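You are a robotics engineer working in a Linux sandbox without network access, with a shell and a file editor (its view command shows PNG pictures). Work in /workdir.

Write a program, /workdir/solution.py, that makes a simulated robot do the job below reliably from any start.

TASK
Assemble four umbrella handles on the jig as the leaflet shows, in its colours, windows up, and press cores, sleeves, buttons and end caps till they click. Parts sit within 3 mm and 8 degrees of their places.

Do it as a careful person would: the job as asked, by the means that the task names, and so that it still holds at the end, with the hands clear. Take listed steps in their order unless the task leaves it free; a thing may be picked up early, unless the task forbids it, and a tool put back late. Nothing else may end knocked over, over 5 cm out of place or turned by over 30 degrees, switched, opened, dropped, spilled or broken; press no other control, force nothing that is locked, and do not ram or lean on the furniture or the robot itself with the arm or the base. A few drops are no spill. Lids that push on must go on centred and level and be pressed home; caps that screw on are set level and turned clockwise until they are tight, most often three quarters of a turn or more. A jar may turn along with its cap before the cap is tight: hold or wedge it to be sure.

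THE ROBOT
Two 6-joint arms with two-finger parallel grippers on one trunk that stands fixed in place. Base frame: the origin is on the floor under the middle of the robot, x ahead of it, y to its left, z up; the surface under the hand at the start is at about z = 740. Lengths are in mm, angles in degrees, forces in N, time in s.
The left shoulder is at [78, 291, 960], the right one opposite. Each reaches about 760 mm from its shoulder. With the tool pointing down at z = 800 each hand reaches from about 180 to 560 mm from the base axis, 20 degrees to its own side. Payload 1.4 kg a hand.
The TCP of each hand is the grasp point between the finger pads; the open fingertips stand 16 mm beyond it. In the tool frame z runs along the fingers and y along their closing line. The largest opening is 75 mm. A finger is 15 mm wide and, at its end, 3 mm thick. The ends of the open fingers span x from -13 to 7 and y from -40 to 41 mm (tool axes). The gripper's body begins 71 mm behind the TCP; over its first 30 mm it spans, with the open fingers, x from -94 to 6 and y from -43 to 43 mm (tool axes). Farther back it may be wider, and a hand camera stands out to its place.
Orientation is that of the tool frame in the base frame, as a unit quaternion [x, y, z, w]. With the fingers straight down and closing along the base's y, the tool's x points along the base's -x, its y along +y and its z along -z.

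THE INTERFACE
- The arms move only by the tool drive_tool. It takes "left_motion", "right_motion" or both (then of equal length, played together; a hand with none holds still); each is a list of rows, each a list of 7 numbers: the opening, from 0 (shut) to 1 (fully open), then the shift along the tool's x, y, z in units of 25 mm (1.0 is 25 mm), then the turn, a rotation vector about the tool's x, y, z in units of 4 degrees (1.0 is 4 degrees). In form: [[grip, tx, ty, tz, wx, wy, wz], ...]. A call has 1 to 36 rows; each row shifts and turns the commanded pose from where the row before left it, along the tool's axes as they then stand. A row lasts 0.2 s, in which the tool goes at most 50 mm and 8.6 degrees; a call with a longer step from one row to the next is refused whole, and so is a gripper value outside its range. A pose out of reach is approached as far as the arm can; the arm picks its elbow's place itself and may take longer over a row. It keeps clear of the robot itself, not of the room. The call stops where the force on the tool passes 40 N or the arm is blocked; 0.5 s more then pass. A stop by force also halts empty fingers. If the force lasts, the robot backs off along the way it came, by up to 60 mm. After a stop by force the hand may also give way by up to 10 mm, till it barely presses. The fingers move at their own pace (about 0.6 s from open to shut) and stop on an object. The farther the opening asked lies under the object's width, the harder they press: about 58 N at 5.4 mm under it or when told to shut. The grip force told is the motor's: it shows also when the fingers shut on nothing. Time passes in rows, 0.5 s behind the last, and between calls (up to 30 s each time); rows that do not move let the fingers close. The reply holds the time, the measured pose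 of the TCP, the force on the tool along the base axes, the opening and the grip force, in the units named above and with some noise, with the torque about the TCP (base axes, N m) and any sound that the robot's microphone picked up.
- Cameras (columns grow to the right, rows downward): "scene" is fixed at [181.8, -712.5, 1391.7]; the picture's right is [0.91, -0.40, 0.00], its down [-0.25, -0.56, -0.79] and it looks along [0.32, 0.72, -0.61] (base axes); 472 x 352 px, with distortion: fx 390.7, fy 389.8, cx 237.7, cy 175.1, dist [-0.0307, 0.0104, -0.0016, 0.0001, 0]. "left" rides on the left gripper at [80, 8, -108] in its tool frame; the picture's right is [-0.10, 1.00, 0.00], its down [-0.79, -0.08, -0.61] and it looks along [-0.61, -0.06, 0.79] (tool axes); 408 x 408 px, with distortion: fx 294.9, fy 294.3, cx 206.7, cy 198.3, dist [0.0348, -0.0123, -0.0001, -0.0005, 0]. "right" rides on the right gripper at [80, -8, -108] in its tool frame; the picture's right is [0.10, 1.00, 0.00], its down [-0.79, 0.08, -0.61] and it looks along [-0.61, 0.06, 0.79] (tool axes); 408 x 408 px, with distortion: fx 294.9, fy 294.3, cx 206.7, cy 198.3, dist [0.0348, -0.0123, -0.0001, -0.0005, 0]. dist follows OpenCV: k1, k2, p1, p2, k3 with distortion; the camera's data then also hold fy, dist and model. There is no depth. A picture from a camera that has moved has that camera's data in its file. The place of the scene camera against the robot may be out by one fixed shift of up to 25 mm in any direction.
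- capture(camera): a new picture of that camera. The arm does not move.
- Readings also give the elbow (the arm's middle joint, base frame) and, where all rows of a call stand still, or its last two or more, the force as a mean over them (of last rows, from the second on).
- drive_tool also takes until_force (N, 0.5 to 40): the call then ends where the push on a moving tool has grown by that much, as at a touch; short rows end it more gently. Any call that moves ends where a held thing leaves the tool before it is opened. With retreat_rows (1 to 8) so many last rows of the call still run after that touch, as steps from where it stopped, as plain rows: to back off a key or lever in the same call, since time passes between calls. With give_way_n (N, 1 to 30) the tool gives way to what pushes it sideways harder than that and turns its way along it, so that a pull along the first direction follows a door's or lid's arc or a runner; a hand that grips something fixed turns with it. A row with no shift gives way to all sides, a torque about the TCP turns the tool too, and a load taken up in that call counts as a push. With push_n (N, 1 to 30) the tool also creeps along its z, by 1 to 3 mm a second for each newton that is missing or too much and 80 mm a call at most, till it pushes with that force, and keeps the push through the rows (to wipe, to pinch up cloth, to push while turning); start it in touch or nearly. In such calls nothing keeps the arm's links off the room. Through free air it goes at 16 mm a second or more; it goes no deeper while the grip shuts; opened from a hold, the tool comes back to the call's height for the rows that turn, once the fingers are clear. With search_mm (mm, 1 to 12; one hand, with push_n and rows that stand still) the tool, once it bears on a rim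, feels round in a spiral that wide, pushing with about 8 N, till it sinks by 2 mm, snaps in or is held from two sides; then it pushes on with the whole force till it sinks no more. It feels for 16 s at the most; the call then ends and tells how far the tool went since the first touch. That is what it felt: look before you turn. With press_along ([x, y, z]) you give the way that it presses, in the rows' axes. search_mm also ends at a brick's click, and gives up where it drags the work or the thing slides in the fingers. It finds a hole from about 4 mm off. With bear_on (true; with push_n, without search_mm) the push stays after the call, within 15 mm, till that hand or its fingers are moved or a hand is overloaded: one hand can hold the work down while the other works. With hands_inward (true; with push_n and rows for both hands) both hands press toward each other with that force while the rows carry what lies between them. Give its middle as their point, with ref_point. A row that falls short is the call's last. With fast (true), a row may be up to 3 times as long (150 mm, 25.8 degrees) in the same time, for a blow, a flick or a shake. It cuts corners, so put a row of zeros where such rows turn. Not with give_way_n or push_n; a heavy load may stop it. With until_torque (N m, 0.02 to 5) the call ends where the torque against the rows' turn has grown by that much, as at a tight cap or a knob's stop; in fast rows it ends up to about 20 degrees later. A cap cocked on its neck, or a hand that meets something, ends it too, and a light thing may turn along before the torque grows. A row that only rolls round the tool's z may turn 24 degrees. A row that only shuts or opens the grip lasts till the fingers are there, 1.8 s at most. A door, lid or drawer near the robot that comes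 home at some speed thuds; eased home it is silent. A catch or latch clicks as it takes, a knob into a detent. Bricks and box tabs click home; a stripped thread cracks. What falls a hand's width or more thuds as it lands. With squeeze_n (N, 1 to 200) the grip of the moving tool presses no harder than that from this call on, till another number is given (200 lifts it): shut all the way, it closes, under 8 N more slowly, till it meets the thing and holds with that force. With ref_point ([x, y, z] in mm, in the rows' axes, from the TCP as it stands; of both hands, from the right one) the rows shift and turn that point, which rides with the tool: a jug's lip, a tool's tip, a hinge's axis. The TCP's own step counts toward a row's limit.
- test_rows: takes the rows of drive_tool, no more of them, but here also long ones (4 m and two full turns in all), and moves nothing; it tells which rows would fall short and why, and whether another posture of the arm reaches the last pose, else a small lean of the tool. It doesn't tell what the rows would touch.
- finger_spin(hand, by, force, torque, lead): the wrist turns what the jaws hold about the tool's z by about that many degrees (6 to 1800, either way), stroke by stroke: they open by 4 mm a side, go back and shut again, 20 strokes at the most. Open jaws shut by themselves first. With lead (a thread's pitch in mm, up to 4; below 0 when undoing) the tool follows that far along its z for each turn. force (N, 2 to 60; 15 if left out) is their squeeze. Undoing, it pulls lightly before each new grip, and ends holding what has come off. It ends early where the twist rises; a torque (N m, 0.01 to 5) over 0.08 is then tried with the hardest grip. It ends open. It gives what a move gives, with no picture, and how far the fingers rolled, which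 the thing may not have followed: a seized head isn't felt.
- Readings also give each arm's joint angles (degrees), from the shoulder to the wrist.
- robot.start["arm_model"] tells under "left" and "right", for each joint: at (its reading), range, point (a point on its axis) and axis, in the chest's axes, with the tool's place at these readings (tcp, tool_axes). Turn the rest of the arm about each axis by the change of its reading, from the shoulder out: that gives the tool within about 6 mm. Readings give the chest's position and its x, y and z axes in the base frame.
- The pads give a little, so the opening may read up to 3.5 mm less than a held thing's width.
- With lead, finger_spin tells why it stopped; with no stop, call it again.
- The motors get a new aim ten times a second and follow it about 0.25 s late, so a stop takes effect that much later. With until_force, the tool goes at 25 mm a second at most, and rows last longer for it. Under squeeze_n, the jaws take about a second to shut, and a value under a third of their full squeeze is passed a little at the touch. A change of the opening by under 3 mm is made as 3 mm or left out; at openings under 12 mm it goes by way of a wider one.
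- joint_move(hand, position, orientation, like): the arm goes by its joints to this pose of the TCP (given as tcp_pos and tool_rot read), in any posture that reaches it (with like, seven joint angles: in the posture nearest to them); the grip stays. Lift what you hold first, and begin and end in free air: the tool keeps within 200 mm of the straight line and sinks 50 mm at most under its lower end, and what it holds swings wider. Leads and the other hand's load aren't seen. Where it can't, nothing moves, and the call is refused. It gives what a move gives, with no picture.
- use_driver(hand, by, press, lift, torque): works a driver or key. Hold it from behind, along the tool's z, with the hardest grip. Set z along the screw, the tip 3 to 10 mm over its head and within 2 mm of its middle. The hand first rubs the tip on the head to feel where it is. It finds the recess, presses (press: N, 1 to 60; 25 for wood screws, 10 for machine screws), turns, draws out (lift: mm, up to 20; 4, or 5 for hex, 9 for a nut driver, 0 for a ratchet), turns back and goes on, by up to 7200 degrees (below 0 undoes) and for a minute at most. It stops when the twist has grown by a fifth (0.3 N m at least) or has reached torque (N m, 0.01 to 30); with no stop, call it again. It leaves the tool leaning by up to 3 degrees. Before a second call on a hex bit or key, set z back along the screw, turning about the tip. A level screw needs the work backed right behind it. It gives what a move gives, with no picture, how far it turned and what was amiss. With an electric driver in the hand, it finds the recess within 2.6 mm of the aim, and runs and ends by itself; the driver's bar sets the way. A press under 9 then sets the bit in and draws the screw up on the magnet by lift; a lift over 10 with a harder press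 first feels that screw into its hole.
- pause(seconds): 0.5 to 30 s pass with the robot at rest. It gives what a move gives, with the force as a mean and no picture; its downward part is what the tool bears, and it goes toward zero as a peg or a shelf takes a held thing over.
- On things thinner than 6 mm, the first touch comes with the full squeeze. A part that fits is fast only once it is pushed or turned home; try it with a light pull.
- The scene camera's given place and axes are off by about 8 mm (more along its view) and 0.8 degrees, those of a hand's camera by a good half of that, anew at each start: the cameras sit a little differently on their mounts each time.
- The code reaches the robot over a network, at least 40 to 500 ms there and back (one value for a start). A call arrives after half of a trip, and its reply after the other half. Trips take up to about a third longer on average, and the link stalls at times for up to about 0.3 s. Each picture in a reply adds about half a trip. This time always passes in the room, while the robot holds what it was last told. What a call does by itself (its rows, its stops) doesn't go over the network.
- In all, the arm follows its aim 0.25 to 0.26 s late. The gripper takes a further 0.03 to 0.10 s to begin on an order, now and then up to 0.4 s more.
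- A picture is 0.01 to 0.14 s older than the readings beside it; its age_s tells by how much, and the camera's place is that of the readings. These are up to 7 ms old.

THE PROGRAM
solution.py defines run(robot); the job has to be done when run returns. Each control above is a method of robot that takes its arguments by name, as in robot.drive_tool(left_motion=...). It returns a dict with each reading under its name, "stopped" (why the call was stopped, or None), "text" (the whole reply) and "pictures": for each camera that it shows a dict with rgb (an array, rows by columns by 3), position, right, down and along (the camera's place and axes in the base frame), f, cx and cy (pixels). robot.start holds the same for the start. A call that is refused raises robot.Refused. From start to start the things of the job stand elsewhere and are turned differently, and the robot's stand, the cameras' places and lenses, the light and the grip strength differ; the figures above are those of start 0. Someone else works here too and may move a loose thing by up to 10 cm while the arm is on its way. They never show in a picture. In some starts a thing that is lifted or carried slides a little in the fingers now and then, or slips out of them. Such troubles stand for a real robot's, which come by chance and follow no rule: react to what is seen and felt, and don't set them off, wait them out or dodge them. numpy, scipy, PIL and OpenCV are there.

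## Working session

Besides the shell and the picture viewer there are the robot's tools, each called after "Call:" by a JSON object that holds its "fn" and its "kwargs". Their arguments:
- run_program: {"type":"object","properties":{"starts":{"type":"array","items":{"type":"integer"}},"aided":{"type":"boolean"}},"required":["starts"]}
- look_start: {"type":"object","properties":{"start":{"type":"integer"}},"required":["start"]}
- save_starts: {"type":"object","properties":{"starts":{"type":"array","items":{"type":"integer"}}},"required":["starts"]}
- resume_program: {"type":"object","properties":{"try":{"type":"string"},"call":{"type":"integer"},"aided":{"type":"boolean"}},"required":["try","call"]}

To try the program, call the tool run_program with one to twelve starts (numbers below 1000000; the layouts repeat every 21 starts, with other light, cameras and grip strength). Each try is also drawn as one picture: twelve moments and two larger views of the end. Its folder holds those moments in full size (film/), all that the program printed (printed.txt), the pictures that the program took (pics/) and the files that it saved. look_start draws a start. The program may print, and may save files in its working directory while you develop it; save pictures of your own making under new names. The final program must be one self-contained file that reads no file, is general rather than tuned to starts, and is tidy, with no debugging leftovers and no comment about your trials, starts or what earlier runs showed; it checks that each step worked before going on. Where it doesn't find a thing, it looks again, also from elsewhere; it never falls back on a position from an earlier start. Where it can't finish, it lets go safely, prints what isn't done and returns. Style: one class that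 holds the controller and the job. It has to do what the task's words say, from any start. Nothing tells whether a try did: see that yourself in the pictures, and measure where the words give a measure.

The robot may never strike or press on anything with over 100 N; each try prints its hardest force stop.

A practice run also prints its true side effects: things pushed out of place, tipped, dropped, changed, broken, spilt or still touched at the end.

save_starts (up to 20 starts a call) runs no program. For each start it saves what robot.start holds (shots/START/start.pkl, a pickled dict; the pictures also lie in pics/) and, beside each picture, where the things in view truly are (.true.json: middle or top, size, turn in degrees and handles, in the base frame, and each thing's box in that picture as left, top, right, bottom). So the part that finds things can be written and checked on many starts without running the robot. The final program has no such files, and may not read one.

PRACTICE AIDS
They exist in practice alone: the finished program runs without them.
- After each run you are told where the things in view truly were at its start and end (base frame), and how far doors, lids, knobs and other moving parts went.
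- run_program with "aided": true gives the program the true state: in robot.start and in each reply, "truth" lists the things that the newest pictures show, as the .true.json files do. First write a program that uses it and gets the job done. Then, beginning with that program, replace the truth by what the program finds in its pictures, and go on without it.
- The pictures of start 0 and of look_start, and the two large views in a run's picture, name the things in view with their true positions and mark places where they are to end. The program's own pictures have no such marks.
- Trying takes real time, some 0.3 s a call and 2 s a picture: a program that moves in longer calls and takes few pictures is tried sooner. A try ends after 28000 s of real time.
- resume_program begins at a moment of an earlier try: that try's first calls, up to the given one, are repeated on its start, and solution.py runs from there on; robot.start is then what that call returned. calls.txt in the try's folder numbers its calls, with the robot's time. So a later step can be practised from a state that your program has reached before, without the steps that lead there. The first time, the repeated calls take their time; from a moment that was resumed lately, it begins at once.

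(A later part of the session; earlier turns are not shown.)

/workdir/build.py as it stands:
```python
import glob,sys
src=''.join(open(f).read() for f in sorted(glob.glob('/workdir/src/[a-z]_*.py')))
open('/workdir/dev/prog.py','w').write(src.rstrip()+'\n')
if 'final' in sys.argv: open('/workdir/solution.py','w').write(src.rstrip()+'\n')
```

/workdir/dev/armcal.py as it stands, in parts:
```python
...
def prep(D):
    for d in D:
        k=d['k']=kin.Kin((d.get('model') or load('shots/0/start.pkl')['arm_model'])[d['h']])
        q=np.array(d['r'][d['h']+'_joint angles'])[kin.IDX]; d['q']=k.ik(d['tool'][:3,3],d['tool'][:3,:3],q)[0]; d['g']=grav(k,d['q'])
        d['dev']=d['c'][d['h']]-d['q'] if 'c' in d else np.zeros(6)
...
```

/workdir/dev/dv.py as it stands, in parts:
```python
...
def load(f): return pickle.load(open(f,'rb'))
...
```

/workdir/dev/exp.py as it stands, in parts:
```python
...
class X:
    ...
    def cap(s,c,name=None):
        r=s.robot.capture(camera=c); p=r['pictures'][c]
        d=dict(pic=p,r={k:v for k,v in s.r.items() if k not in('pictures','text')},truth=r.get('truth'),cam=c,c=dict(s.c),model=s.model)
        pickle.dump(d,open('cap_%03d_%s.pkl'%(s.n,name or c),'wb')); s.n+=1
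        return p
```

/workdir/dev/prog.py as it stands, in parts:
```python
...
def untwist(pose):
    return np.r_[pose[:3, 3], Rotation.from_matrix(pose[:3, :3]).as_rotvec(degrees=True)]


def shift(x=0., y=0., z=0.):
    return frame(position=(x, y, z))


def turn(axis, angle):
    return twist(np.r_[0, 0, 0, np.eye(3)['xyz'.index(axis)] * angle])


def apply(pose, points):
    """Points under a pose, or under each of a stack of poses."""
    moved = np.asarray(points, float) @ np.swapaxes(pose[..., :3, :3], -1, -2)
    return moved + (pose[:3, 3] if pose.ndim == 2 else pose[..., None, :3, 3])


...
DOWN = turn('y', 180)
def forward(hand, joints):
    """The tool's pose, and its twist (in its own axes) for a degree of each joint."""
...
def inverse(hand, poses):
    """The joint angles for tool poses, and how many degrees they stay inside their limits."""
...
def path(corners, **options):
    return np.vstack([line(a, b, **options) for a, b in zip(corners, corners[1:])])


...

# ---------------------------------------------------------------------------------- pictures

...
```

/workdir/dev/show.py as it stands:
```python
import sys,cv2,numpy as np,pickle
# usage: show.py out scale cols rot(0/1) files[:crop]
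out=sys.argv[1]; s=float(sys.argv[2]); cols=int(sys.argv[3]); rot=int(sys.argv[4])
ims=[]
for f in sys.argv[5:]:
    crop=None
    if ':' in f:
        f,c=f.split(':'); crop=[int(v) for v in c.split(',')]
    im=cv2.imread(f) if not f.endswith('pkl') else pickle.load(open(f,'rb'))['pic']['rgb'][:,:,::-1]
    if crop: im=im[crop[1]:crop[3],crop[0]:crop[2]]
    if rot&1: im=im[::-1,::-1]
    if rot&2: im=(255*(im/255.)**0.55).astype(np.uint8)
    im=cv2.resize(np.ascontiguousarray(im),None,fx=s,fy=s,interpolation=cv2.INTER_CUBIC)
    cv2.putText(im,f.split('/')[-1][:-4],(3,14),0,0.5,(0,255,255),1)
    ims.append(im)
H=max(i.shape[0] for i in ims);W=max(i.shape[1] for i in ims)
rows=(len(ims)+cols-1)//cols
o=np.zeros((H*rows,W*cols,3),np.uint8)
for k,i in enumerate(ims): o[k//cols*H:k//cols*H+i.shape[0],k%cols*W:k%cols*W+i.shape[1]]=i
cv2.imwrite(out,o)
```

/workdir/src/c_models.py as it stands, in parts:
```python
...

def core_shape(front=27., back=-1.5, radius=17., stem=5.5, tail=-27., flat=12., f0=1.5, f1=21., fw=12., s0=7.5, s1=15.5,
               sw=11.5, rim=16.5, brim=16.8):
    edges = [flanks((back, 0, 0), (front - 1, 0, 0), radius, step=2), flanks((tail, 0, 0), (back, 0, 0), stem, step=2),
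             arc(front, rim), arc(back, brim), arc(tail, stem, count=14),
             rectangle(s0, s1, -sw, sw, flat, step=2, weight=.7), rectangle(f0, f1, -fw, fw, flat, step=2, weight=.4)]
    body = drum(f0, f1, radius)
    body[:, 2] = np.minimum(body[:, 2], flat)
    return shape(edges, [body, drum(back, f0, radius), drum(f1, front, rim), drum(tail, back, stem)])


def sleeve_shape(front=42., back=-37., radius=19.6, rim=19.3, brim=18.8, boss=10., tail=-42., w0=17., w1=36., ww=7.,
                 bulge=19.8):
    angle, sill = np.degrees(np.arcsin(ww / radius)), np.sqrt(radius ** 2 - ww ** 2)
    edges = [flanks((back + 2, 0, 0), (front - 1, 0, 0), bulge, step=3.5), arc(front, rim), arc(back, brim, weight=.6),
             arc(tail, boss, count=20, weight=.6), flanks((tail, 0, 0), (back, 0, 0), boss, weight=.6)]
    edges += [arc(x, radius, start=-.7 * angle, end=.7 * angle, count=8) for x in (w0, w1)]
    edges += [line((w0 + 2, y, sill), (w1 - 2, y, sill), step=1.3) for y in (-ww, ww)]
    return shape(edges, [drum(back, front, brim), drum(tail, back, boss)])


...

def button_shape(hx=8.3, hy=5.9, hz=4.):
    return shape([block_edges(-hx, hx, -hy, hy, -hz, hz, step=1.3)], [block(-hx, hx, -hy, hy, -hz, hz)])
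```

View /workdir/tmp/a.png

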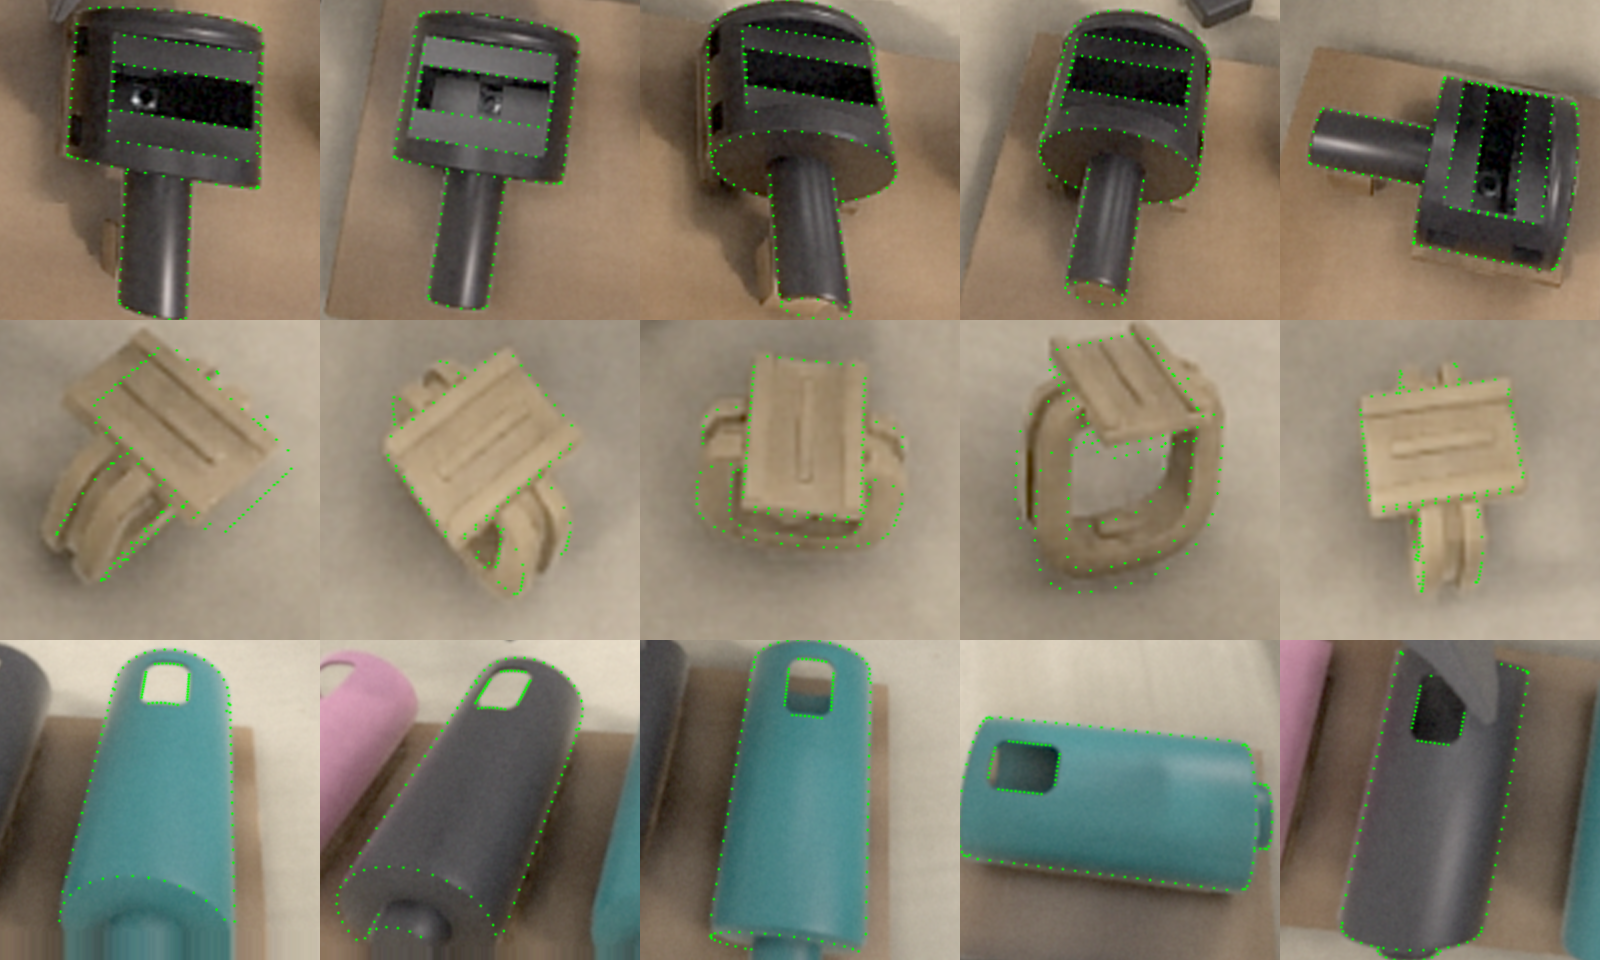

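```bash
cd /workdir; python - <<'E'
import re
s=open('src/c_models.py').read()
s=s.replace('''front=27., back=-1.5, radius=17., stem=5.5, tail=-27., flat=12., f0=1.5, f1=21., fw=12., s0=7.5, s1=15.5,
               sw=11.5, rim=16.5, brim=16.8''','''front=27., back=-2., radius=17.1, stem=5.8, tail=-27., flat=12.05, f0=2.5, f1=21.8, fw=12.9, s0=8., s1=16.4,
               sw=12.6, rim=16.7, brim=17.''')
s=s.replace('''back=-37., radius=19.6, rim=19.3, brim=18.8, boss=10., tail=-42., w0=17., w1=36., ww=7.,
                 bulge=19.8''','''back=-35.6, radius=18.85, rim=19.45, brim=19.15, boss=8.55, tail=-42., w0=17.25, w1=35.5, ww=6.8,
                 bulge=19.75''')
s=s.replace('hx=8.3, hy=5.9, hz=4.','hx=8.3, hy=5.6, hz=3.7')
open('src/c_models.py','w').write(s)
E
cat > src/d_job.py <<'E'
# ---------------------------------------------------------------------------------- the robot

HANDS = ('left', 'right')
STIFFNESS = np.array([80., 80, 80, 10, 10, 10])          # N m per radian
FRICTION = np.array([[.42, 1.15, .55, .7, .7, .55], [-.42, -1.55, -1., -.7, -.7, -.55]])   # degrees of lag, each way


def tool_at(hand, x, y, z, pitch=0., roll=0., yaw=None):
    """A tool pose that leans `pitch` from straight down, outward from the arm's base unless `yaw` is given."""
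    if yaw is None:
        yaw = np.degrees(np.arctan2(y - (300 if hand == 'left' else -300), x - 60))
    return shift(x, y, z) @ turn('z', yaw) @ turn('y', -pitch) @ DOWN @ turn('z', roll)


class Assembler:
    """The controller of both arms, and the job."""

    def __init__(self, robot):
        self.robot = robot
        self.arms = {hand: Record(opening=75., friction=FRICTION.copy()) for hand in HANDS}
        self.read(robot.start)
        for arm in self.arms.values():
            arm.command = arm.joints.copy()

    # ------------------------------------------------------------------------------ motors

    def read(self, reply):
        self.reply = reply
        for hand, arm in self.arms.items():
            joints = np.delete(reply[hand + '_joint angles'], 2)
            pose, jacobian = forward(hand, joints)
            miss = apply(inv(pose), reply[hand + '_tcp_pos'])
            joints += jacobian[:3].T @ np.linalg.solve(jacobian[:3] @ jacobian[:3].T + 2 * np.eye(3), miss)
            arm.joints, arm.gap = joints, reply[hand + '_finger_gap']
        return reply

    def rows(self, hand, commands, pace):
        """The rows of drive_tool that take an arm's command through these joint angles."""
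        arm, rows = self.arms[hand], []
        pose = forward(hand, arm.command)[0]
        for goal in commands:
            for count in range(1, 200):
                poses = [pose] + [forward(hand, q)[0] for q in np.linspace(arm.command, goal, count + 1)[1:]]
                steps = np.array([untwist(inv(a) @ b) for a, b in zip(poses, poses[1:])]) / [25, 25, 25, 4, 4, 4]
                if norm(steps.reshape(-1, 3), axis=1).max() < 1.95 * pace:
                    break
            rows += [[arm.opening / 75, *step] for step in steps.tolist()]
            pose, arm.command = poses[-1], np.array(goal)
        return rows

    def drive(self, commands, pace=1., rest=0, **options):
        """Plays joint commands, given for each hand that moves; tells why it stopped, if it did."""
        rows = {hand: self.rows(hand, goals, pace) for hand, goals in commands.items()}
        count = max(map(len, rows.values())) + rest
        for hand in rows:
            rows[hand] += [[self.arms[hand].opening / 75] + [0.] * 6] * (count - len(rows[hand]))
        for first in range(0, count, 36):
            motions = {hand + '_motion': rows[hand][first:first + 36] for hand in rows}
            if self.read(self.robot.drive_tool(**motions, **options))['stopped']:
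                for hand in rows:
                    self.arms[hand].command = self.arms[hand].joints.copy()
                return self.reply['stopped']
        return None

    def take_command(self, hand, pose):
        """Goes to a pose by the joints, which also makes it the known command."""
        quaternion = Rotation.from_matrix(pose[:3, :3]).as_quat()
        self.read(self.robot.joint_move(hand=hand, position=pose[:3, 3].tolist(), orientation=quaternion.tolist()))
        self.arms[hand].command = inverse(hand, pose)[0]
E
python build.py
cat > solution.py <<'E'
import sys;sys.path.insert(0,'/workdir/dev')
from dv import *
class D(Assembler):
    n=0; log=[]; truth={}
    def read(s,r):
        Assembler.read(s,r)
        if hasattr(s.arms['left'],'command'): s.log.append({h:(a.command.copy(),a.joints.copy()) for h,a in s.arms.items()})
        return r
    def cap(s,h,name):
        r=s.robot.capture(camera=h); a=s.arms[h]
        for t in r.get('truth') or []:
            s.truth[t['name']+str([round(v/12) for v in t['centre']])]=t
        pickle.dump(dict(pic=r['pictures'][h],h=h,gap=a.gap,c=a.command,q=a.joints,truth=r.get('truth'),li=len(s.log)),open('cap_%03d_%s.pkl'%(s.n,name),'wb')); s.n+=1
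    def go(s,P,**k):
        C={}
        for h,Ts in P.items():
            q,m=inverse(h,np.array(Ts))
            if m.min()<0: print('unreach',h,Ts[-1][:3,3],q[m.argmin()]); return False
            C[h]=q
        st=s.drive(C,rest=1,**k)
        if st: print('STOP',st)
        return True
def run(robot):
    s=D(robot); S={'left':1,'right':-1}
    pickle.dump(robot.start,open('start.pkl','wb'))
    def polar(h,r,az,z,p,roll=0): return tool_at(h,60+r*np.cos(np.radians(az)),S[h]*(300+r*np.sin(np.radians(az))),z,p,roll*S[h])
    for h in HANDS: s.take_command(h,polar(h,270,0,980,0))
    for r,az,z,p in [(230,-28,930,-12),(230,15,930,-12),(230,50,930,-12),(370,38,940,0),(370,8,940,0),(370,-22,940,0),(470,-18,950,18),(470,4,950,18),(470,26,950,18),(300,10,960,0)]:
        s.go({h:[polar(h,r,az,z,p)] for h in HANDS})
        for h in HANDS: s.cap(h,'survey')
    for h in HANDS:
        for x,y,z,p,yaw in [(400,-10,900,-10,None),(470,-40,850,20,None),(450,50,860,25,0),(380,20,830,25,0),(500,20,900,20,None),(440,-20,820,35,0),(490,-70,830,15,0)]:
            if h=='left': y=140-y
            if s.go({h:[tool_at(h,x,y,z,p,yaw=yaw)]}): s.cap(h,'jig')
        s.go({h:[polar(h,330,0,930,0)]}); s.go({h:[polar(h,260,35,950,0)]})
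    L=[]
    for t in s.truth.values():
        if t['name'].split()[-1] in('catch','button') and not any(norm(np.subtract(t['centre'],o['centre']))<8 for o in L): L.append(t)
    for h in HANDS:
        for t in sorted(L,key=lambda t:t['centre'][1]):
            x,y,z=t['centre']
            if (y>0)!=(h=='left'): continue
            r=np.hypot(x-60,y-300*S[h]); p=np.clip((r-440)/4.5,0,42)
            A=tool_at(h,x,y,z,p); hi=shift(z=100)@A@shift(z=-40)
            if s.go({h:[hi,A@shift(x=15,z=-100)]}): s.cap(h,'far')
            if s.go({h:[shift(z=15)@A@shift(z=-62)]}): s.cap(h,'near')
            s.go({h:[hi]})
        s.go({h:[polar(h,260,35,950,0)]})
    pickle.dump(s.log,open('log.pkl','wb')); print(s.reply['time_s'])
E
```

```text
(no output)
```

Call:
{"fn": "run_program", "kwargs": {"starts": [2,4,7,9,12,15,17,19], "aided": true}}

```text
start 2: the program ran to its end; ended at 125 s after 102 calls; force stops 0; side effects: none; picture: runs/011_start2/film.png
truly, at the start (base frame, mm): beige catch middle [322.0, 145.0, 753.0], turned 174.0 degrees; beige catch middle [459.0, 314.0, 753.0], turned -30.0 degrees; beige catch middle [357.0, -399.0, 753.0], turned -108.0 degrees; beige catch middle [276.0, -138.0, 753.0], turned 50.0 degrees; sprung core middle [359.0, -97.0, 767.0], turned 180.0 degrees; sprung core middle [359.0, -159.0, 767.0], turned -180.0 degrees; sprung core middle [359.0, -221.0, 767.0], turned 180.0 degrees; sprung core middle [359.0, -283.0, 767.0], turned 180.0 degrees; black grip sleeve middle [356.0, 423.0, 770.0], turned -173.0 degrees; blue grip sleeve middle [340.0, 546.0, 770.0], turned -173.0 degrees; pink grip sleeve middle [348.0, 484.0, 770.0], turned -173.0 degrees; teal grip sleeve middle [364.0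, 362.0, 770.0], turned -173.0 degrees; red button middle [455.0, -147.0, 748.0], turned -66.0 degrees; white button middle [425.0, -346.0, 744.0], turned 71.0 degrees; black button middle [310.0, -46.0, 744.0], turned -22.0 degrees; yellow button middle [275.0, -289.0, 744.0], turned 82.0 degrees
truly, at the end (base frame, mm): beige catch middle [322.0, 145.0, 753.0], turned 174.0 degrees; beige catch middle [459.0, 314.0, 753.0], turned -30.0 degrees; beige catch middle [357.0, -399.0, 753.0], turned -108.0 degrees; beige catch middle [276.0, -138.0, 753.0], turned 50.0 degrees; sprung core middle [359.0, -97.0, 767.0], turned 180.0 degrees; sprung core middle [359.0, -159.0, 767.0], turned -180.0 degrees; sprung core middle [359.0, -221.0, 767.0], turned 180.0 degrees; sprung core middle [359.0, -283.0, 767.0], turned 180.0 degrees; black grip sleeve middle [356.0, 423.0, 770.0], turned -173.0 degrees; blue grip sleeve middle [340.0, 546.0, 770.0], turned -173.0 degrees; teal grip sleeve middle [364.0, 362.0, 770.0], turned -173.0 degrees; white button middle [425.0, -346.0, 744.0], turned 71.0 degrees; black button middle [310.0, -46.0, 744.0], turned -22.0 degrees; yellow button middle [275.0, -289.0, 744.0], turned 82.0 degrees; end cap middle [576.0, 391.0, 770.0], turned -132.0 degrees; end cap middle [545.0, 511.0, 770.0], turned -132.0 degrees
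unreach right [400. -10. 900.] [ 40.46  71.73  13.76 104.51  90.     0.  ]
unreach right [500.  20. 900.] [36.03 67.62 17.57 74.81 90.   -0.  ]
124.4

start 4: the program ran to its end; ended at 93 s after 102 calls; force stops 0; side effects: none; picture: runs/011_start4/film.png
truly, at the start (base frame, mm): beige catch middle [548.0, -164.0, 753.0], turned 136.0 degrees; beige catch middle [387.0, 60.0, 753.0], turned 89.0 degrees; beige catch middle [381.0, 100.0, 753.0], turned -85.0 degrees; beige catch middle [417.0, -142.0, 753.0], turned -119.0 degrees; sprung core middle [319.0, -155.0, 767.0], turned 175.0 degrees; sprung core middle [314.0, -217.0, 767.0], turned 175.0 degrees; sprung core middle [309.0, -278.0, 767.0], turned 175.0 degrees; sprung core middle [304.0, -340.0, 767.0], turned 175.0 degrees; black grip sleeve middle [344.0, 269.0, 770.0], turned -165.0 degrees; blue grip sleeve middle [312.0, 389.0, 770.0], turned -165.0 degrees; pink grip sleeve middle [328.0, 329.0, 770.0], turned -165.0 degrees; teal grip sleeve middle [360.0, 209.0, 770.0], turned -165.0 degrees; red button middle [525.0, -363.0, 746.0], turned -176.0 degrees; white button middle [288.0, -401.0, 744.0], turned 178.0 degrees; black button middle [512.0, -63.0, 752.0], turned -27.0 degrees; yellow button middle [460.0, -263.0, 754.0], turned 58.0 degrees
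truly, at the end (base frame, mm): beige catch middle [387.0, 60.0, 753.0], turned 89.0 degrees; beige catch middle [381.0, 100.0, 753.0], turned -85.0 degrees; sprung core middle [319.0, -155.0, 767.0], turned 175.0 degrees; sprung core middle [314.0, -217.0, 767.0], turned 175.0 degrees; sprung core middle [309.0, -278.0, 767.0], turned 175.0 degrees; sprung core middle [304.0, -340.0, 767.0], turned 175.0 degrees; black grip sleeve middle [344.0, 269.0, 770.0], turned -165.0 degrees; teal grip sleeve middle [360.0, 209.0, 770.0], turned -165.0 degrees; red button middle [525.0, -363.0, 746.0], turned -176.0 degrees; white button middle [288.0, -401.0, 744.0], turned 178.0 degrees; black button middle [512.0, -63.0, 752.0], turned -27.0 degrees; end cap middle [515.0, 411.0, 770.0], turned -150.0 degrees; sleeve holder middle [338.0, 300.0, 747.0], turned -75.0 degrees; core holder middle [312.0, -247.0, 750.0], turned -95.0 degrees; ring holder middle [463.0, -325.0, 751.0], turned -89.0 degrees; cap holder middle [510.0, 318.0, 749.0], turned -93.0 degrees
unreach right [400. -10. 900.] [ 40.46  71.73  13.76 104.51  90.     0.  ]
unreach right [500.  20. 900.] [36.03 67.62 17.57 74.81 90.   -0.  ]
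93.0

start 7: the program ran to its end; ended at 123 s after 102 calls; force stops 0; side effects: none; picture: runs/011_start7/film.png
truly, at the start (base frame, mm): beige catch middle [387.0, -348.0, 753.0], turned 155.0 degrees; beige catch middle [302.0, 120.0, 753.0], turned 41.0 degrees; beige catch middle [293.0, 19.0, 753.0], turned -105.0 degrees; beige catch middle [357.0, 32.0, 753.0], turned 63.0 degrees; sprung core middle [270.0, -94.0, 767.0], turned -173.0 degrees; sprung core middle [277.0, -155.0, 767.0], turned -173.0 degrees; sprung core middle [284.0, -217.0, 767.0], turned -173.0 degrees; sprung core middle [291.0, -278.0, 767.0], turned -173.0 degrees; black grip sleeve middle [302.0, 446.0, 770.0], turned -168.0 degrees; blue grip sleeve middle [275.0, 567.0, 770.0], turned -168.0 degrees; pink grip sleeve middle [288.0, 506.0, 770.0], turned -168.0 degrees; teal grip sleeve middle [315.0, 385.0, 770.0], turned -168.0 degrees; red button middle [488.0, -181.0, 762.0], turned 140.0 degrees; white button middle [321.0, -100.0, 744.0], turned -33.0 degrees; black button middle [313.0, 201.0, 744.0], turned 4.0 degrees; yellow button middle [406.0, -320.0, 744.0], turned 167.0 degrees
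truly, at the end (base frame, mm): beige catch middle [387.0, -348.0, 753.0], turned 155.0 degrees; beige catch middle [302.0, 120.0, 753.0], turned 41.0 degrees; beige catch middle [293.0, 19.0, 753.0], turned -105.0 degrees; beige catch middle [357.0, 32.0, 753.0], turned 63.0 degrees; sprung core middle [270.0, -94.0, 767.0], turned -173.0 degrees; sprung core middle [277.0, -155.0, 767.0], turned -173.0 degrees; sprung core middle [284.0, -217.0, 767.0], turned -173.0 degrees; sprung core middle [291.0, -278.0, 767.0], turned -173.0 degrees; black grip sleeve middle [302.0, 446.0, 770.0], turned -168.0 degrees; blue grip sleeve middle [275.0, 567.0, 770.0], turned -168.0 degrees; pink grip sleeve middle [288.0, 506.0, 770.0], turned -168.0 degrees; teal grip sleeve middle [315.0, 385.0, 770.0], turned -168.0 degrees; red button middle [488.0, -181.0, 762.0], turned 140.0 degrees; white button middle [321.0, -100.0, 744.0], turned -33.0 degrees; black button middle [313.0, 201.0, 744.0], turned 4.0 degrees; yellow button middle [406.0, -320.0, 744.0], turned 167.0 degrees
unreach right [400. -10. 900.] [ 40.46  71.73  13.76 104.51  90.     0.  ]
unreach right [500.  20. 900.] [36.03 67.62 17.57 74.81 90.   -0.  ]
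123.0

start 9: the program ran to its end; ended at 109 s after 102 calls; force stops 0; side effects: none; picture: runs/011_start9/film.png
truly, at the start (base frame, mm): beige catch middle [601.0, -188.0, 753.0], turned -85.0 degrees; beige catch middle [339.0, 101.0, 753.0], turned -40.0 degrees; beige catch middle [271.0, 140.0, 753.0], turned -96.0 degrees; beige catch middle [480.0, -258.0, 751.0], turned 93.0 degrees; sprung core middle [260.0, -118.0, 767.0], turned -176.0 degrees; sprung core middle [264.0, -180.0, 767.0], turned -176.0 degrees; sprung core middle [269.0, -242.0, 767.0], turned -176.0 degrees; sprung core middle [273.0, -304.0, 767.0], turned -176.0 degrees; black grip sleeve middle [309.0, 277.0, 770.0], turned -176.0 degrees; blue grip sleeve middle [301.0, 401.0, 770.0], turned -176.0 degrees; pink grip sleeve middle [305.0, 339.0, 770.0], turned -176.0 degrees; teal grip sleeve middle [313.0, 215.0, 770.0], turned -176.0 degrees; red button middle [468.0, -412.0, 744.0], turned -46.0 degrees; white button middle [354.0, -323.0, 748.0], turned 31.0 degrees; black button middle [278.0, -412.0, 744.0], turned 3.0 degrees; yellow button middle [401.0, -402.0, 744.0], turned 170.0 degrees
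truly, at the end (base frame, mm): beige catch middle [601.0, -188.0, 753.0], turned -85.0 degrees; beige catch middle [339.0, 101.0, 753.0], turned -40.0 degrees; beige catch middle [271.0, 140.0, 753.0], turned -96.0 degrees; beige catch middle [480.0, -258.0, 751.0], turned 93.0 degrees; sprung core middle [260.0, -118.0, 767.0], turned -176.0 degrees; sprung core middle [264.0, -180.0, 767.0], turned -176.0 degrees; sprung core middle [269.0, -242.0, 767.0], turned -176.0 degrees; sprung core middle [273.0, -304.0, 767.0], turned -176.0 degrees; black grip sleeve middle [309.0, 277.0, 770.0], turned -176.0 degrees; teal grip sleeve middle [313.0, 215.0, 770.0], turned -176.0 degrees; red button middle [468.0, -412.0, 744.0], turned -46.0 degrees; white button middle [354.0, -323.0, 748.0], turned 31.0 degrees; black button middle [278.0, -412.0, 744.0], turned 3.0 degrees; yellow button middle [401.0, -402.0, 744.0], turned 170.0 degrees; end cap middle [459.0, 367.0, 770.0], turned -159.0 degrees; end cap middle [485.0, 488.0, 770.0], turned -159.0 degrees
unreach right [400. -10. 900.] [ 40.46  71.73  13.76 104.51  90.     0.  ]
unreach right [500.  20. 900.] [36.03 67.62 17.57 74.81 90.   -0.  ]
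109.3

start 12: the program ran to its end; ended at 96 s after 102 calls; force stops 0; side effects: none; picture: runs/011_start12/film.png
truly, at the start (base frame, mm): beige catch middle [575.0, -197.0, 753.0], turned 142.0 degrees; beige catch middle [366.0, -456.0, 753.0], turned 2.0 degrees; beige catch middle [589.0, -323.0, 753.0], turned -167.0 degrees; beige catch middle [574.0, -435.0, 753.0], turned 30.0 degrees; sprung core middle [337.0, -95.0, 767.0], turned -173.0 degrees; sprung core middle [344.0, -157.0, 767.0], turned -173.0 degrees; sprung core middle [352.0, -218.0, 767.0], turned -173.0 degrees; sprung core middle [359.0, -280.0, 767.0], turned -173.0 degrees; black grip sleeve middle [343.0, 300.0, 770.0], turned 175.0 degrees; blue grip sleeve middle [353.0, 423.0, 770.0], turned 175.0 degrees; pink grip sleeve middle [348.0, 361.0, 770.0], turned 175.0 degrees; teal grip sleeve middle [337.0, 238.0, 770.0], turned 175.0 degrees; red button middle [299.0, -426.0, 744.0], turned 81.0 degrees; white button middle [251.0, -173.0, 744.0], turned 39.0 degrees; black button middle [487.0, -34.0, 752.0], turned 4.0 degrees; yellow button middle [261.0, -232.0, 744.0], turned -96.0 degrees
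truly, at the end (base frame, mm): beige catch middle [575.0, -197.0, 753.0], turned 142.0 degrees; beige catch middle [355.0, -355.0, 746.0], turned -10.0 degrees; beige catch middle [589.0, -323.0, 753.0], turned -167.0 degrees; beige catch middle [574.0, -435.0, 753.0], turned 30.0 degrees; sprung core middle [337.0, -95.0, 767.0], turned -173.0 degrees; sprung core middle [344.0, -157.0, 767.0], turned -173.0 degrees; sprung core middle [352.0, -218.0, 767.0], turned -173.0 degrees; sprung core middle [359.0, -280.0, 767.0], turned -173.0 degrees; red button middle [299.0, -426.0, 744.0], turned 81.0 degrees; white button middle [251.0, -173.0, 744.0], turned 39.0 degrees; black button middle [487.0, -34.0, 752.0], turned 4.0 degrees; yellow button middle [261.0, -232.0, 744.0], turned -96.0 degrees; end cap middle [475.0, 340.0, 770.0], turned -160.0 degrees; end cap middle [462.0, 280.0, 770.0], turned -160.0 degrees; cap holder middle [482.0, 371.0, 749.0], turned -103.0 degrees; ring holder middle [470.0, -290.0, 751.0], turned -90.0 degrees
unreach right [400. -10. 900.] [ 40.46  71.73  13.76 104.51  90.     0.  ]
unreach right [500.  20. 900.] [36.03 67.62 17.57 74.81 90.   -0.  ]
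96.1

start 15: the program ran to its end; ended at 90 s after 102 calls; force stops 0; side effects: none; picture: runs/011_start15/film.png
truly, at the start (base frame, mm): beige catch middle [567.0, -405.0, 753.0], turned -138.0 degrees; beige catch middle [598.0, -330.0, 753.0], turned 87.0 degrees; beige catch middle [347.0, -22.0, 753.0], turned 2.0 degrees; beige catch middle [275.0, -276.0, 753.0], turned -132.0 degrees; sprung core middle [354.0, -113.0, 767.0], turned -178.0 degrees; sprung core middle [357.0, -175.0, 767.0], turned -178.0 degrees; sprung core middle [359.0, -237.0, 767.0], turned -178.0 degrees; sprung core middle [361.0, -299.0, 767.0], turned -178.0 degrees; black grip sleeve middle [332.0, 379.0, 770.0], turned 166.0 degrees; blue grip sleeve middle [362.0, 500.0, 770.0], turned 166.0 degrees; pink grip sleeve middle [347.0, 440.0, 770.0], turned 166.0 degrees; teal grip sleeve middle [317.0, 319.0, 770.0], turned 166.0 degrees; red button middle [537.0, -242.0, 744.0], turned 178.0 degrees; white button middle [511.0, 114.0, 752.0], turned 4.0 degrees; black button middle [511.0, 216.0, 752.0], turned 90.0 degrees; yellow button middle [577.0, -121.0, 744.0], turned 34.0 degrees
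truly, at the end (base frame, mm): beige catch middle [567.0, -405.0, 753.0], turned -138.0 degrees; beige catch middle [598.0, -330.0, 753.0], turned 87.0 degrees; beige catch middle [347.0, -22.0, 753.0], turned 2.0 degrees; beige catch middle [275.0, -276.0, 753.0], turned -132.0 degrees; sprung core middle [354.0, -113.0, 767.0], turned -178.0 degrees; sprung core middle [357.0, -175.0, 767.0], turned -178.0 degrees; sprung core middle [359.0, -237.0, 767.0], turned -178.0 degrees; sprung core middle [361.0, -299.0, 767.0], turned -178.0 degrees; black grip sleeve middle [332.0, 379.0, 770.0], turned 166.0 degrees; blue grip sleeve middle [362.0, 500.0, 770.0], turned 166.0 degrees; pink grip sleeve middle [347.0, 440.0, 770.0], turned 166.0 degrees; teal grip sleeve middle [317.0, 319.0, 770.0], turned 166.0 degrees; red button middle [537.0, -242.0, 744.0], turned 178.0 degrees; white button middle [511.0, 114.0, 752.0], turned 4.0 degrees; black button middle [511.0, 216.0, 752.0], turned 90.0 degrees; yellow button middle [577.0, -121.0, 744.0], turned 34.0 degrees
unreach right [400. -10. 900.] [ 40.46  71.73  13.76 104.51  90.     0.  ]
unreach right [500.  20. 900.] [36.03 67.62 17.57 74.81 90.   -0.  ]
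89.8

start 17: the program ran to its end; ended at 99 s after 102 calls; force stops 0; side effects: none; picture: runs/011_start17/film.png
truly, at the start (base frame, mm): beige catch middle [348.0, -53.0, 753.0], turned 62.0 degrees; beige catch middle [360.0, 141.0, 753.0], turned -50.0 degrees; beige catch middle [273.0, -9.0, 753.0], turned 102.0 degrees; beige catch middle [693.0, -387.0, 753.0], turned 79.0 degrees; sprung core middle [339.0, -206.0, 767.0], turned -179.0 degrees; sprung core middle [339.0, -268.0, 767.0], turned -179.0 degrees; sprung core middle [340.0, -330.0, 767.0], turned -179.0 degrees; sprung core middle [341.0, -392.0, 767.0], turned -179.0 degrees; black grip sleeve middle [336.0, 322.0, 770.0], turned 164.0 degrees; blue grip sleeve middle [369.0, 441.0, 770.0], turned 164.0 degrees; pink grip sleeve middle [352.0, 381.0, 770.0], turned 164.0 degrees; teal grip sleeve middle [319.0, 262.0, 770.0], turned 164.0 degrees; red button middle [484.0, -346.0, 758.0], turned 1.0 degrees; white button middle [461.0, -464.0, 744.0], turned -15.0 degrees; black button middle [421.0, 112.0, 744.0], turned 55.0 degrees; yellow button middle [572.0, -104.0, 744.0], turned -96.0 degrees
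truly, at the end (base frame, mm): beige catch middle [348.0, -53.0, 753.0], turned 62.0 degrees; beige catch middle [360.0, 141.0, 753.0], turned -50.0 degrees; beige catch middle [273.0, -9.0, 753.0], turned 102.0 degrees; beige catch middle [693.0, -387.0, 753.0], turned 79.0 degrees; sprung core middle [339.0, -206.0, 767.0], turned -179.0 degrees; sprung core middle [339.0, -268.0, 767.0], turned -179.0 degrees; sprung core middle [340.0, -330.0, 767.0], turned -179.0 degrees; sprung core middle [341.0, -392.0, 767.0], turned -179.0 degrees; black grip sleeve middle [336.0, 322.0, 770.0], turned 164.0 degrees; blue grip sleeve middle [369.0, 441.0, 770.0], turned 164.0 degrees; pink grip sleeve middle [352.0, 381.0, 770.0], turned 164.0 degrees; teal grip sleeve middle [319.0, 262.0, 770.0], turned 164.0 degrees; red button middle [484.0, -346.0, 758.0], turned 1.0 degrees; white button middle [461.0, -464.0, 744.0], turned -15.0 degrees; black button middle [421.0, 112.0, 744.0], turned 55.0 degrees; yellow button middle [572.0, -104.0, 744.0], turned -96.0 degrees
unreach right [400. -10. 900.] [ 40.46  71.73  13.76 104.51  90.     0.  ]
unreach right [500.  20. 900.] [36.03 67.62 17.57 74.81 90.   -0.  ]
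98.7

start 19: the program ran to its end; ended at 103 s after 102 calls; force stops 0; side effects: none; picture: runs/011_start19/film.png
truly, at the start (base frame, mm): beige catch middle [443.0, -175.0, 751.0], turned 82.0 degrees; beige catch middle [487.0, 118.0, 761.0], turned 116.0 degrees; beige catch middle [629.0, -374.0, 753.0], turned 14.0 degrees; beige catch middle [397.0, 122.0, 753.0], turned 5.0 degrees; sprung core middle [346.0, -110.0, 767.0], turned -180.0 degrees; sprung core middle [346.0, -172.0, 767.0], turned -180.0 degrees; sprung core middle [347.0, -234.0, 767.0], turned -180.0 degrees; sprung core middle [347.0, -296.0, 767.0], turned -180.0 degrees; black grip sleeve middle [349.0, 391.0, 770.0], turned 172.0 degrees; blue grip sleeve middle [365.0, 514.0, 770.0], turned 172.0 degrees; pink grip sleeve middle [357.0, 452.0, 770.0], turned 172.0 degrees; teal grip sleeve middle [340.0, 329.0, 770.0], turned 172.0 degrees; red button middle [316.0, 18.0, 744.0], turned -128.0 degrees; white button middle [378.0, -378.0, 744.0], turned 36.0 degrees; black button middle [459.0, 29.0, 752.0], turned 143.0 degrees; yellow button middle [259.0, -56.0, 744.0], turned -48.0 degrees
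truly, at the end (base frame, mm): beige catch middle [443.0, -175.0, 751.0], turned 82.0 degrees; beige catch middle [487.0, 118.0, 761.0], turned 116.0 degrees; beige catch middle [629.0, -374.0, 753.0], turned 14.0 degrees; beige catch middle [397.0, 122.0, 753.0], turned 5.0 degrees; sprung core middle [346.0, -110.0, 767.0], turned -180.0 degrees; sprung core middle [346.0, -172.0, 767.0], turned -180.0 degrees; sprung core middle [347.0, -234.0, 767.0], turned -180.0 degrees; sprung core middle [347.0, -296.0, 767.0], turned -180.0 degrees; black grip sleeve middle [349.0, 391.0, 770.0], turned 172.0 degrees; blue grip sleeve middle [365.0, 514.0, 770.0], turned 172.0 degrees; pink grip sleeve middle [357.0, 452.0, 770.0], turned 172.0 degrees; teal grip sleeve middle [340.0, 329.0, 770.0], turned 172.0 degrees; red button middle [316.0, 18.0, 744.0], turned -128.0 degrees; white button middle [378.0, -378.0, 744.0], turned 36.0 degrees; black button middle [459.0, 29.0, 752.0], turned 143.0 degrees; yellow button middle [259.0, -56.0, 744.0], turned -48.0 degrees
unreach right [400. -10. 900.] [ 40.46  71.73  13.76 104.51  90.     0.  ]
unreach right [500.  20. 900.] [36.03 67.62 17.57 74.81 90.   -0.  ]
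102.8
```

```bash
cd /workdir
cat > tmp/f1.py <<'E'
import sys;sys.path.insert(0,'dev')
from dv import *
for s in (2,4,7,9,12,15,17,19):
    L=load(f'runs/011_start{s}/log.pkl')
    for h in HANDS:
        c=np.array([l[h][0] for l in L]);q=np.array([l[h][1] for l in L]); dq=np.diff(q,axis=0); dev=(c-q)[1:]
        print(s,h[0],' | '.join('%5.2f(%.2f) %5.2f(%.2f)'%(np.median(dev[dq[:,j]>2,j]),np.std(dev[dq[:,j]>2,j]),np.median(dev[dq[:,j]<-2,j]),np.std(dev[dq[:,j]<-2,j])) if (dq[:,j]>2).sum() and (dq[:,j]<-2).sum() else '' for j in range(6)))
E
python tmp/f1.py; python dev/show.py tmp/a.png 0.78 5 1 $(ls runs/011_start9/cap_0[01]*survey.pkl | awk 'NR%2==1') $(ls runs/011_start9/cap_0[01]*survey.pkl | awk 'NR%2==0')
```

```text
2 l -0.05(0.12) -0.15(0.29) |  1.42(0.48) -1.23(0.34) |  0.30(0.50) -1.39(0.79) |  1.26(0.96) -1.02(0.68) |  1.09(0.01) -0.97(0.13) |  1.18(0.35) -0.96(0.27)
2 r  0.05(4.38) -0.09(0.22) |  1.41(0.45) -0.71(0.81) |  0.63(0.59) -1.45(1.26) |  1.23(0.68) -0.87(0.78) |  0.86(0.10) -1.08(0.19) |  0.42(6.66) -0.90(0.12)
4 l -0.12(0.21) -0.08(0.21) |  1.30(0.28) -0.90(0.33) |  0.33(0.24) -1.26(0.60) |  0.93(0.46) -1.04(0.48) |  0.84(0.06) -0.76(0.12) |  0.68(0.41) -0.63(0.36)
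4 r  0.02(0.17) -0.03(7.57) |  1.09(1.00) -0.96(0.43) |  0.49(0.31) -1.47(0.54) |  1.21(0.80) -1.07(0.37) |  0.91(0.24) -0.94(0.14) |  0.83(0.28) -1.02(9.50)
7 l -0.02(0.21) -0.20(0.20) |  1.26(0.32) -0.77(0.51) |  0.33(0.29) -1.26(0.65) |  1.14(0.44) -0.97(0.53) |  1.03(0.03) -1.09(0.18) |  1.08(0.35) -0.78(0.29)
7 r  0.12(0.27) -0.18(12.87) |  1.12(0.48) -0.76(2.73) |  0.29(3.20) -1.42(0.69) |  1.13(0.73) -1.06(0.53) |  0.92(0.34) -0.95(0.34) |  0.88(0.24) -0.90(16.88)
9 l -0.04(0.32)  0.02(0.21) |  1.16(0.44) -0.77(0.39) |  0.73(0.24) -1.56(0.77) |  1.04(0.66) -1.02(0.56) |  1.08(0.23) -0.67(0.13) |  0.99(0.38) -0.43(0.40)
9 r -0.05(0.26) -0.13(8.35) |  0.89(0.46) -0.61(1.33) |  0.37(1.36) -1.12(1.06) |  1.13(0.79) -1.21(0.46) |  0.75(0.30) -0.95(0.24) |  0.88(0.24) -1.00(10.92)
12 l -0.03(0.26)  0.04(0.28) |  1.65(0.36) -1.14(0.35) |  0.77(0.36) -1.49(0.59) |  1.27(0.57) -1.83(0.72) |  0.98(0.22) -0.75(0.08) |  0.58(0.37) -0.93(0.22)
12 r  0.11(0.28) -0.22(7.01) |  0.99(1.23) -0.65(0.49) |  0.34(0.19) -1.40(0.81) |  1.33(0.51) -1.18(0.37) |  0.91(0.24) -0.95(0.13) |  0.93(0.08) -0.80(9.44)
15 l -0.18(0.29) -0.10(0.15) |  1.63(1.12) -0.85(0.42) |  0.59(0.43) -2.01(0.76) |  1.78(0.69) -1.43(0.50) |  1.18(0.14) -0.90(0.12) |  0.89(0.33) -0.83(0.35)
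15 r -0.11(0.24) -0.02(8.96) |  1.33(1.07) -0.86(1.83) |  0.50(1.84) -1.85(0.90) |  1.03(0.98) -0.97(0.41) |  0.81(0.15) -1.05(0.24) |  0.93(0.29) -1.14(11.31)
17 l -0.00(0.29) -0.05(0.22) |  1.06(0.31) -0.97(0.38) |  0.89(0.46) -1.26(0.61) |  0.89(0.69) -0.81(0.54) |  1.18(0.14) -0.96(0.21) |  0.79(0.37) -0.88(0.39)
17 r -0.02(0.20) -0.19(9.72) |  1.36(0.50) -1.15(3.15) |  0.48(3.36) -1.44(0.62) |  1.16(0.94) -0.91(0.62) |  0.87(0.19) -1.04(0.14) |  0.68(0.33) -0.85(12.35)
19 l -0.08(0.23) -0.11(0.19) |  1.18(0.87) -1.06(0.39) |  0.37(0.29) -1.21(0.72) |  1.25(0.48) -1.49(0.51) |  1.19(0.13) -1.00(0.13) |  0.98(0.37) -0.85(0.13)
19 r -0.02(0.20) -0.02(12.69) |  1.12(0.81) -0.75(2.31) |  0.40(2.45) -1.44(0.61) |  1.34(0.80) -0.87(0.50) |  0.74(0.19) -0.94(0.15) |  0.98(0.34) -0.90(16.46)
```

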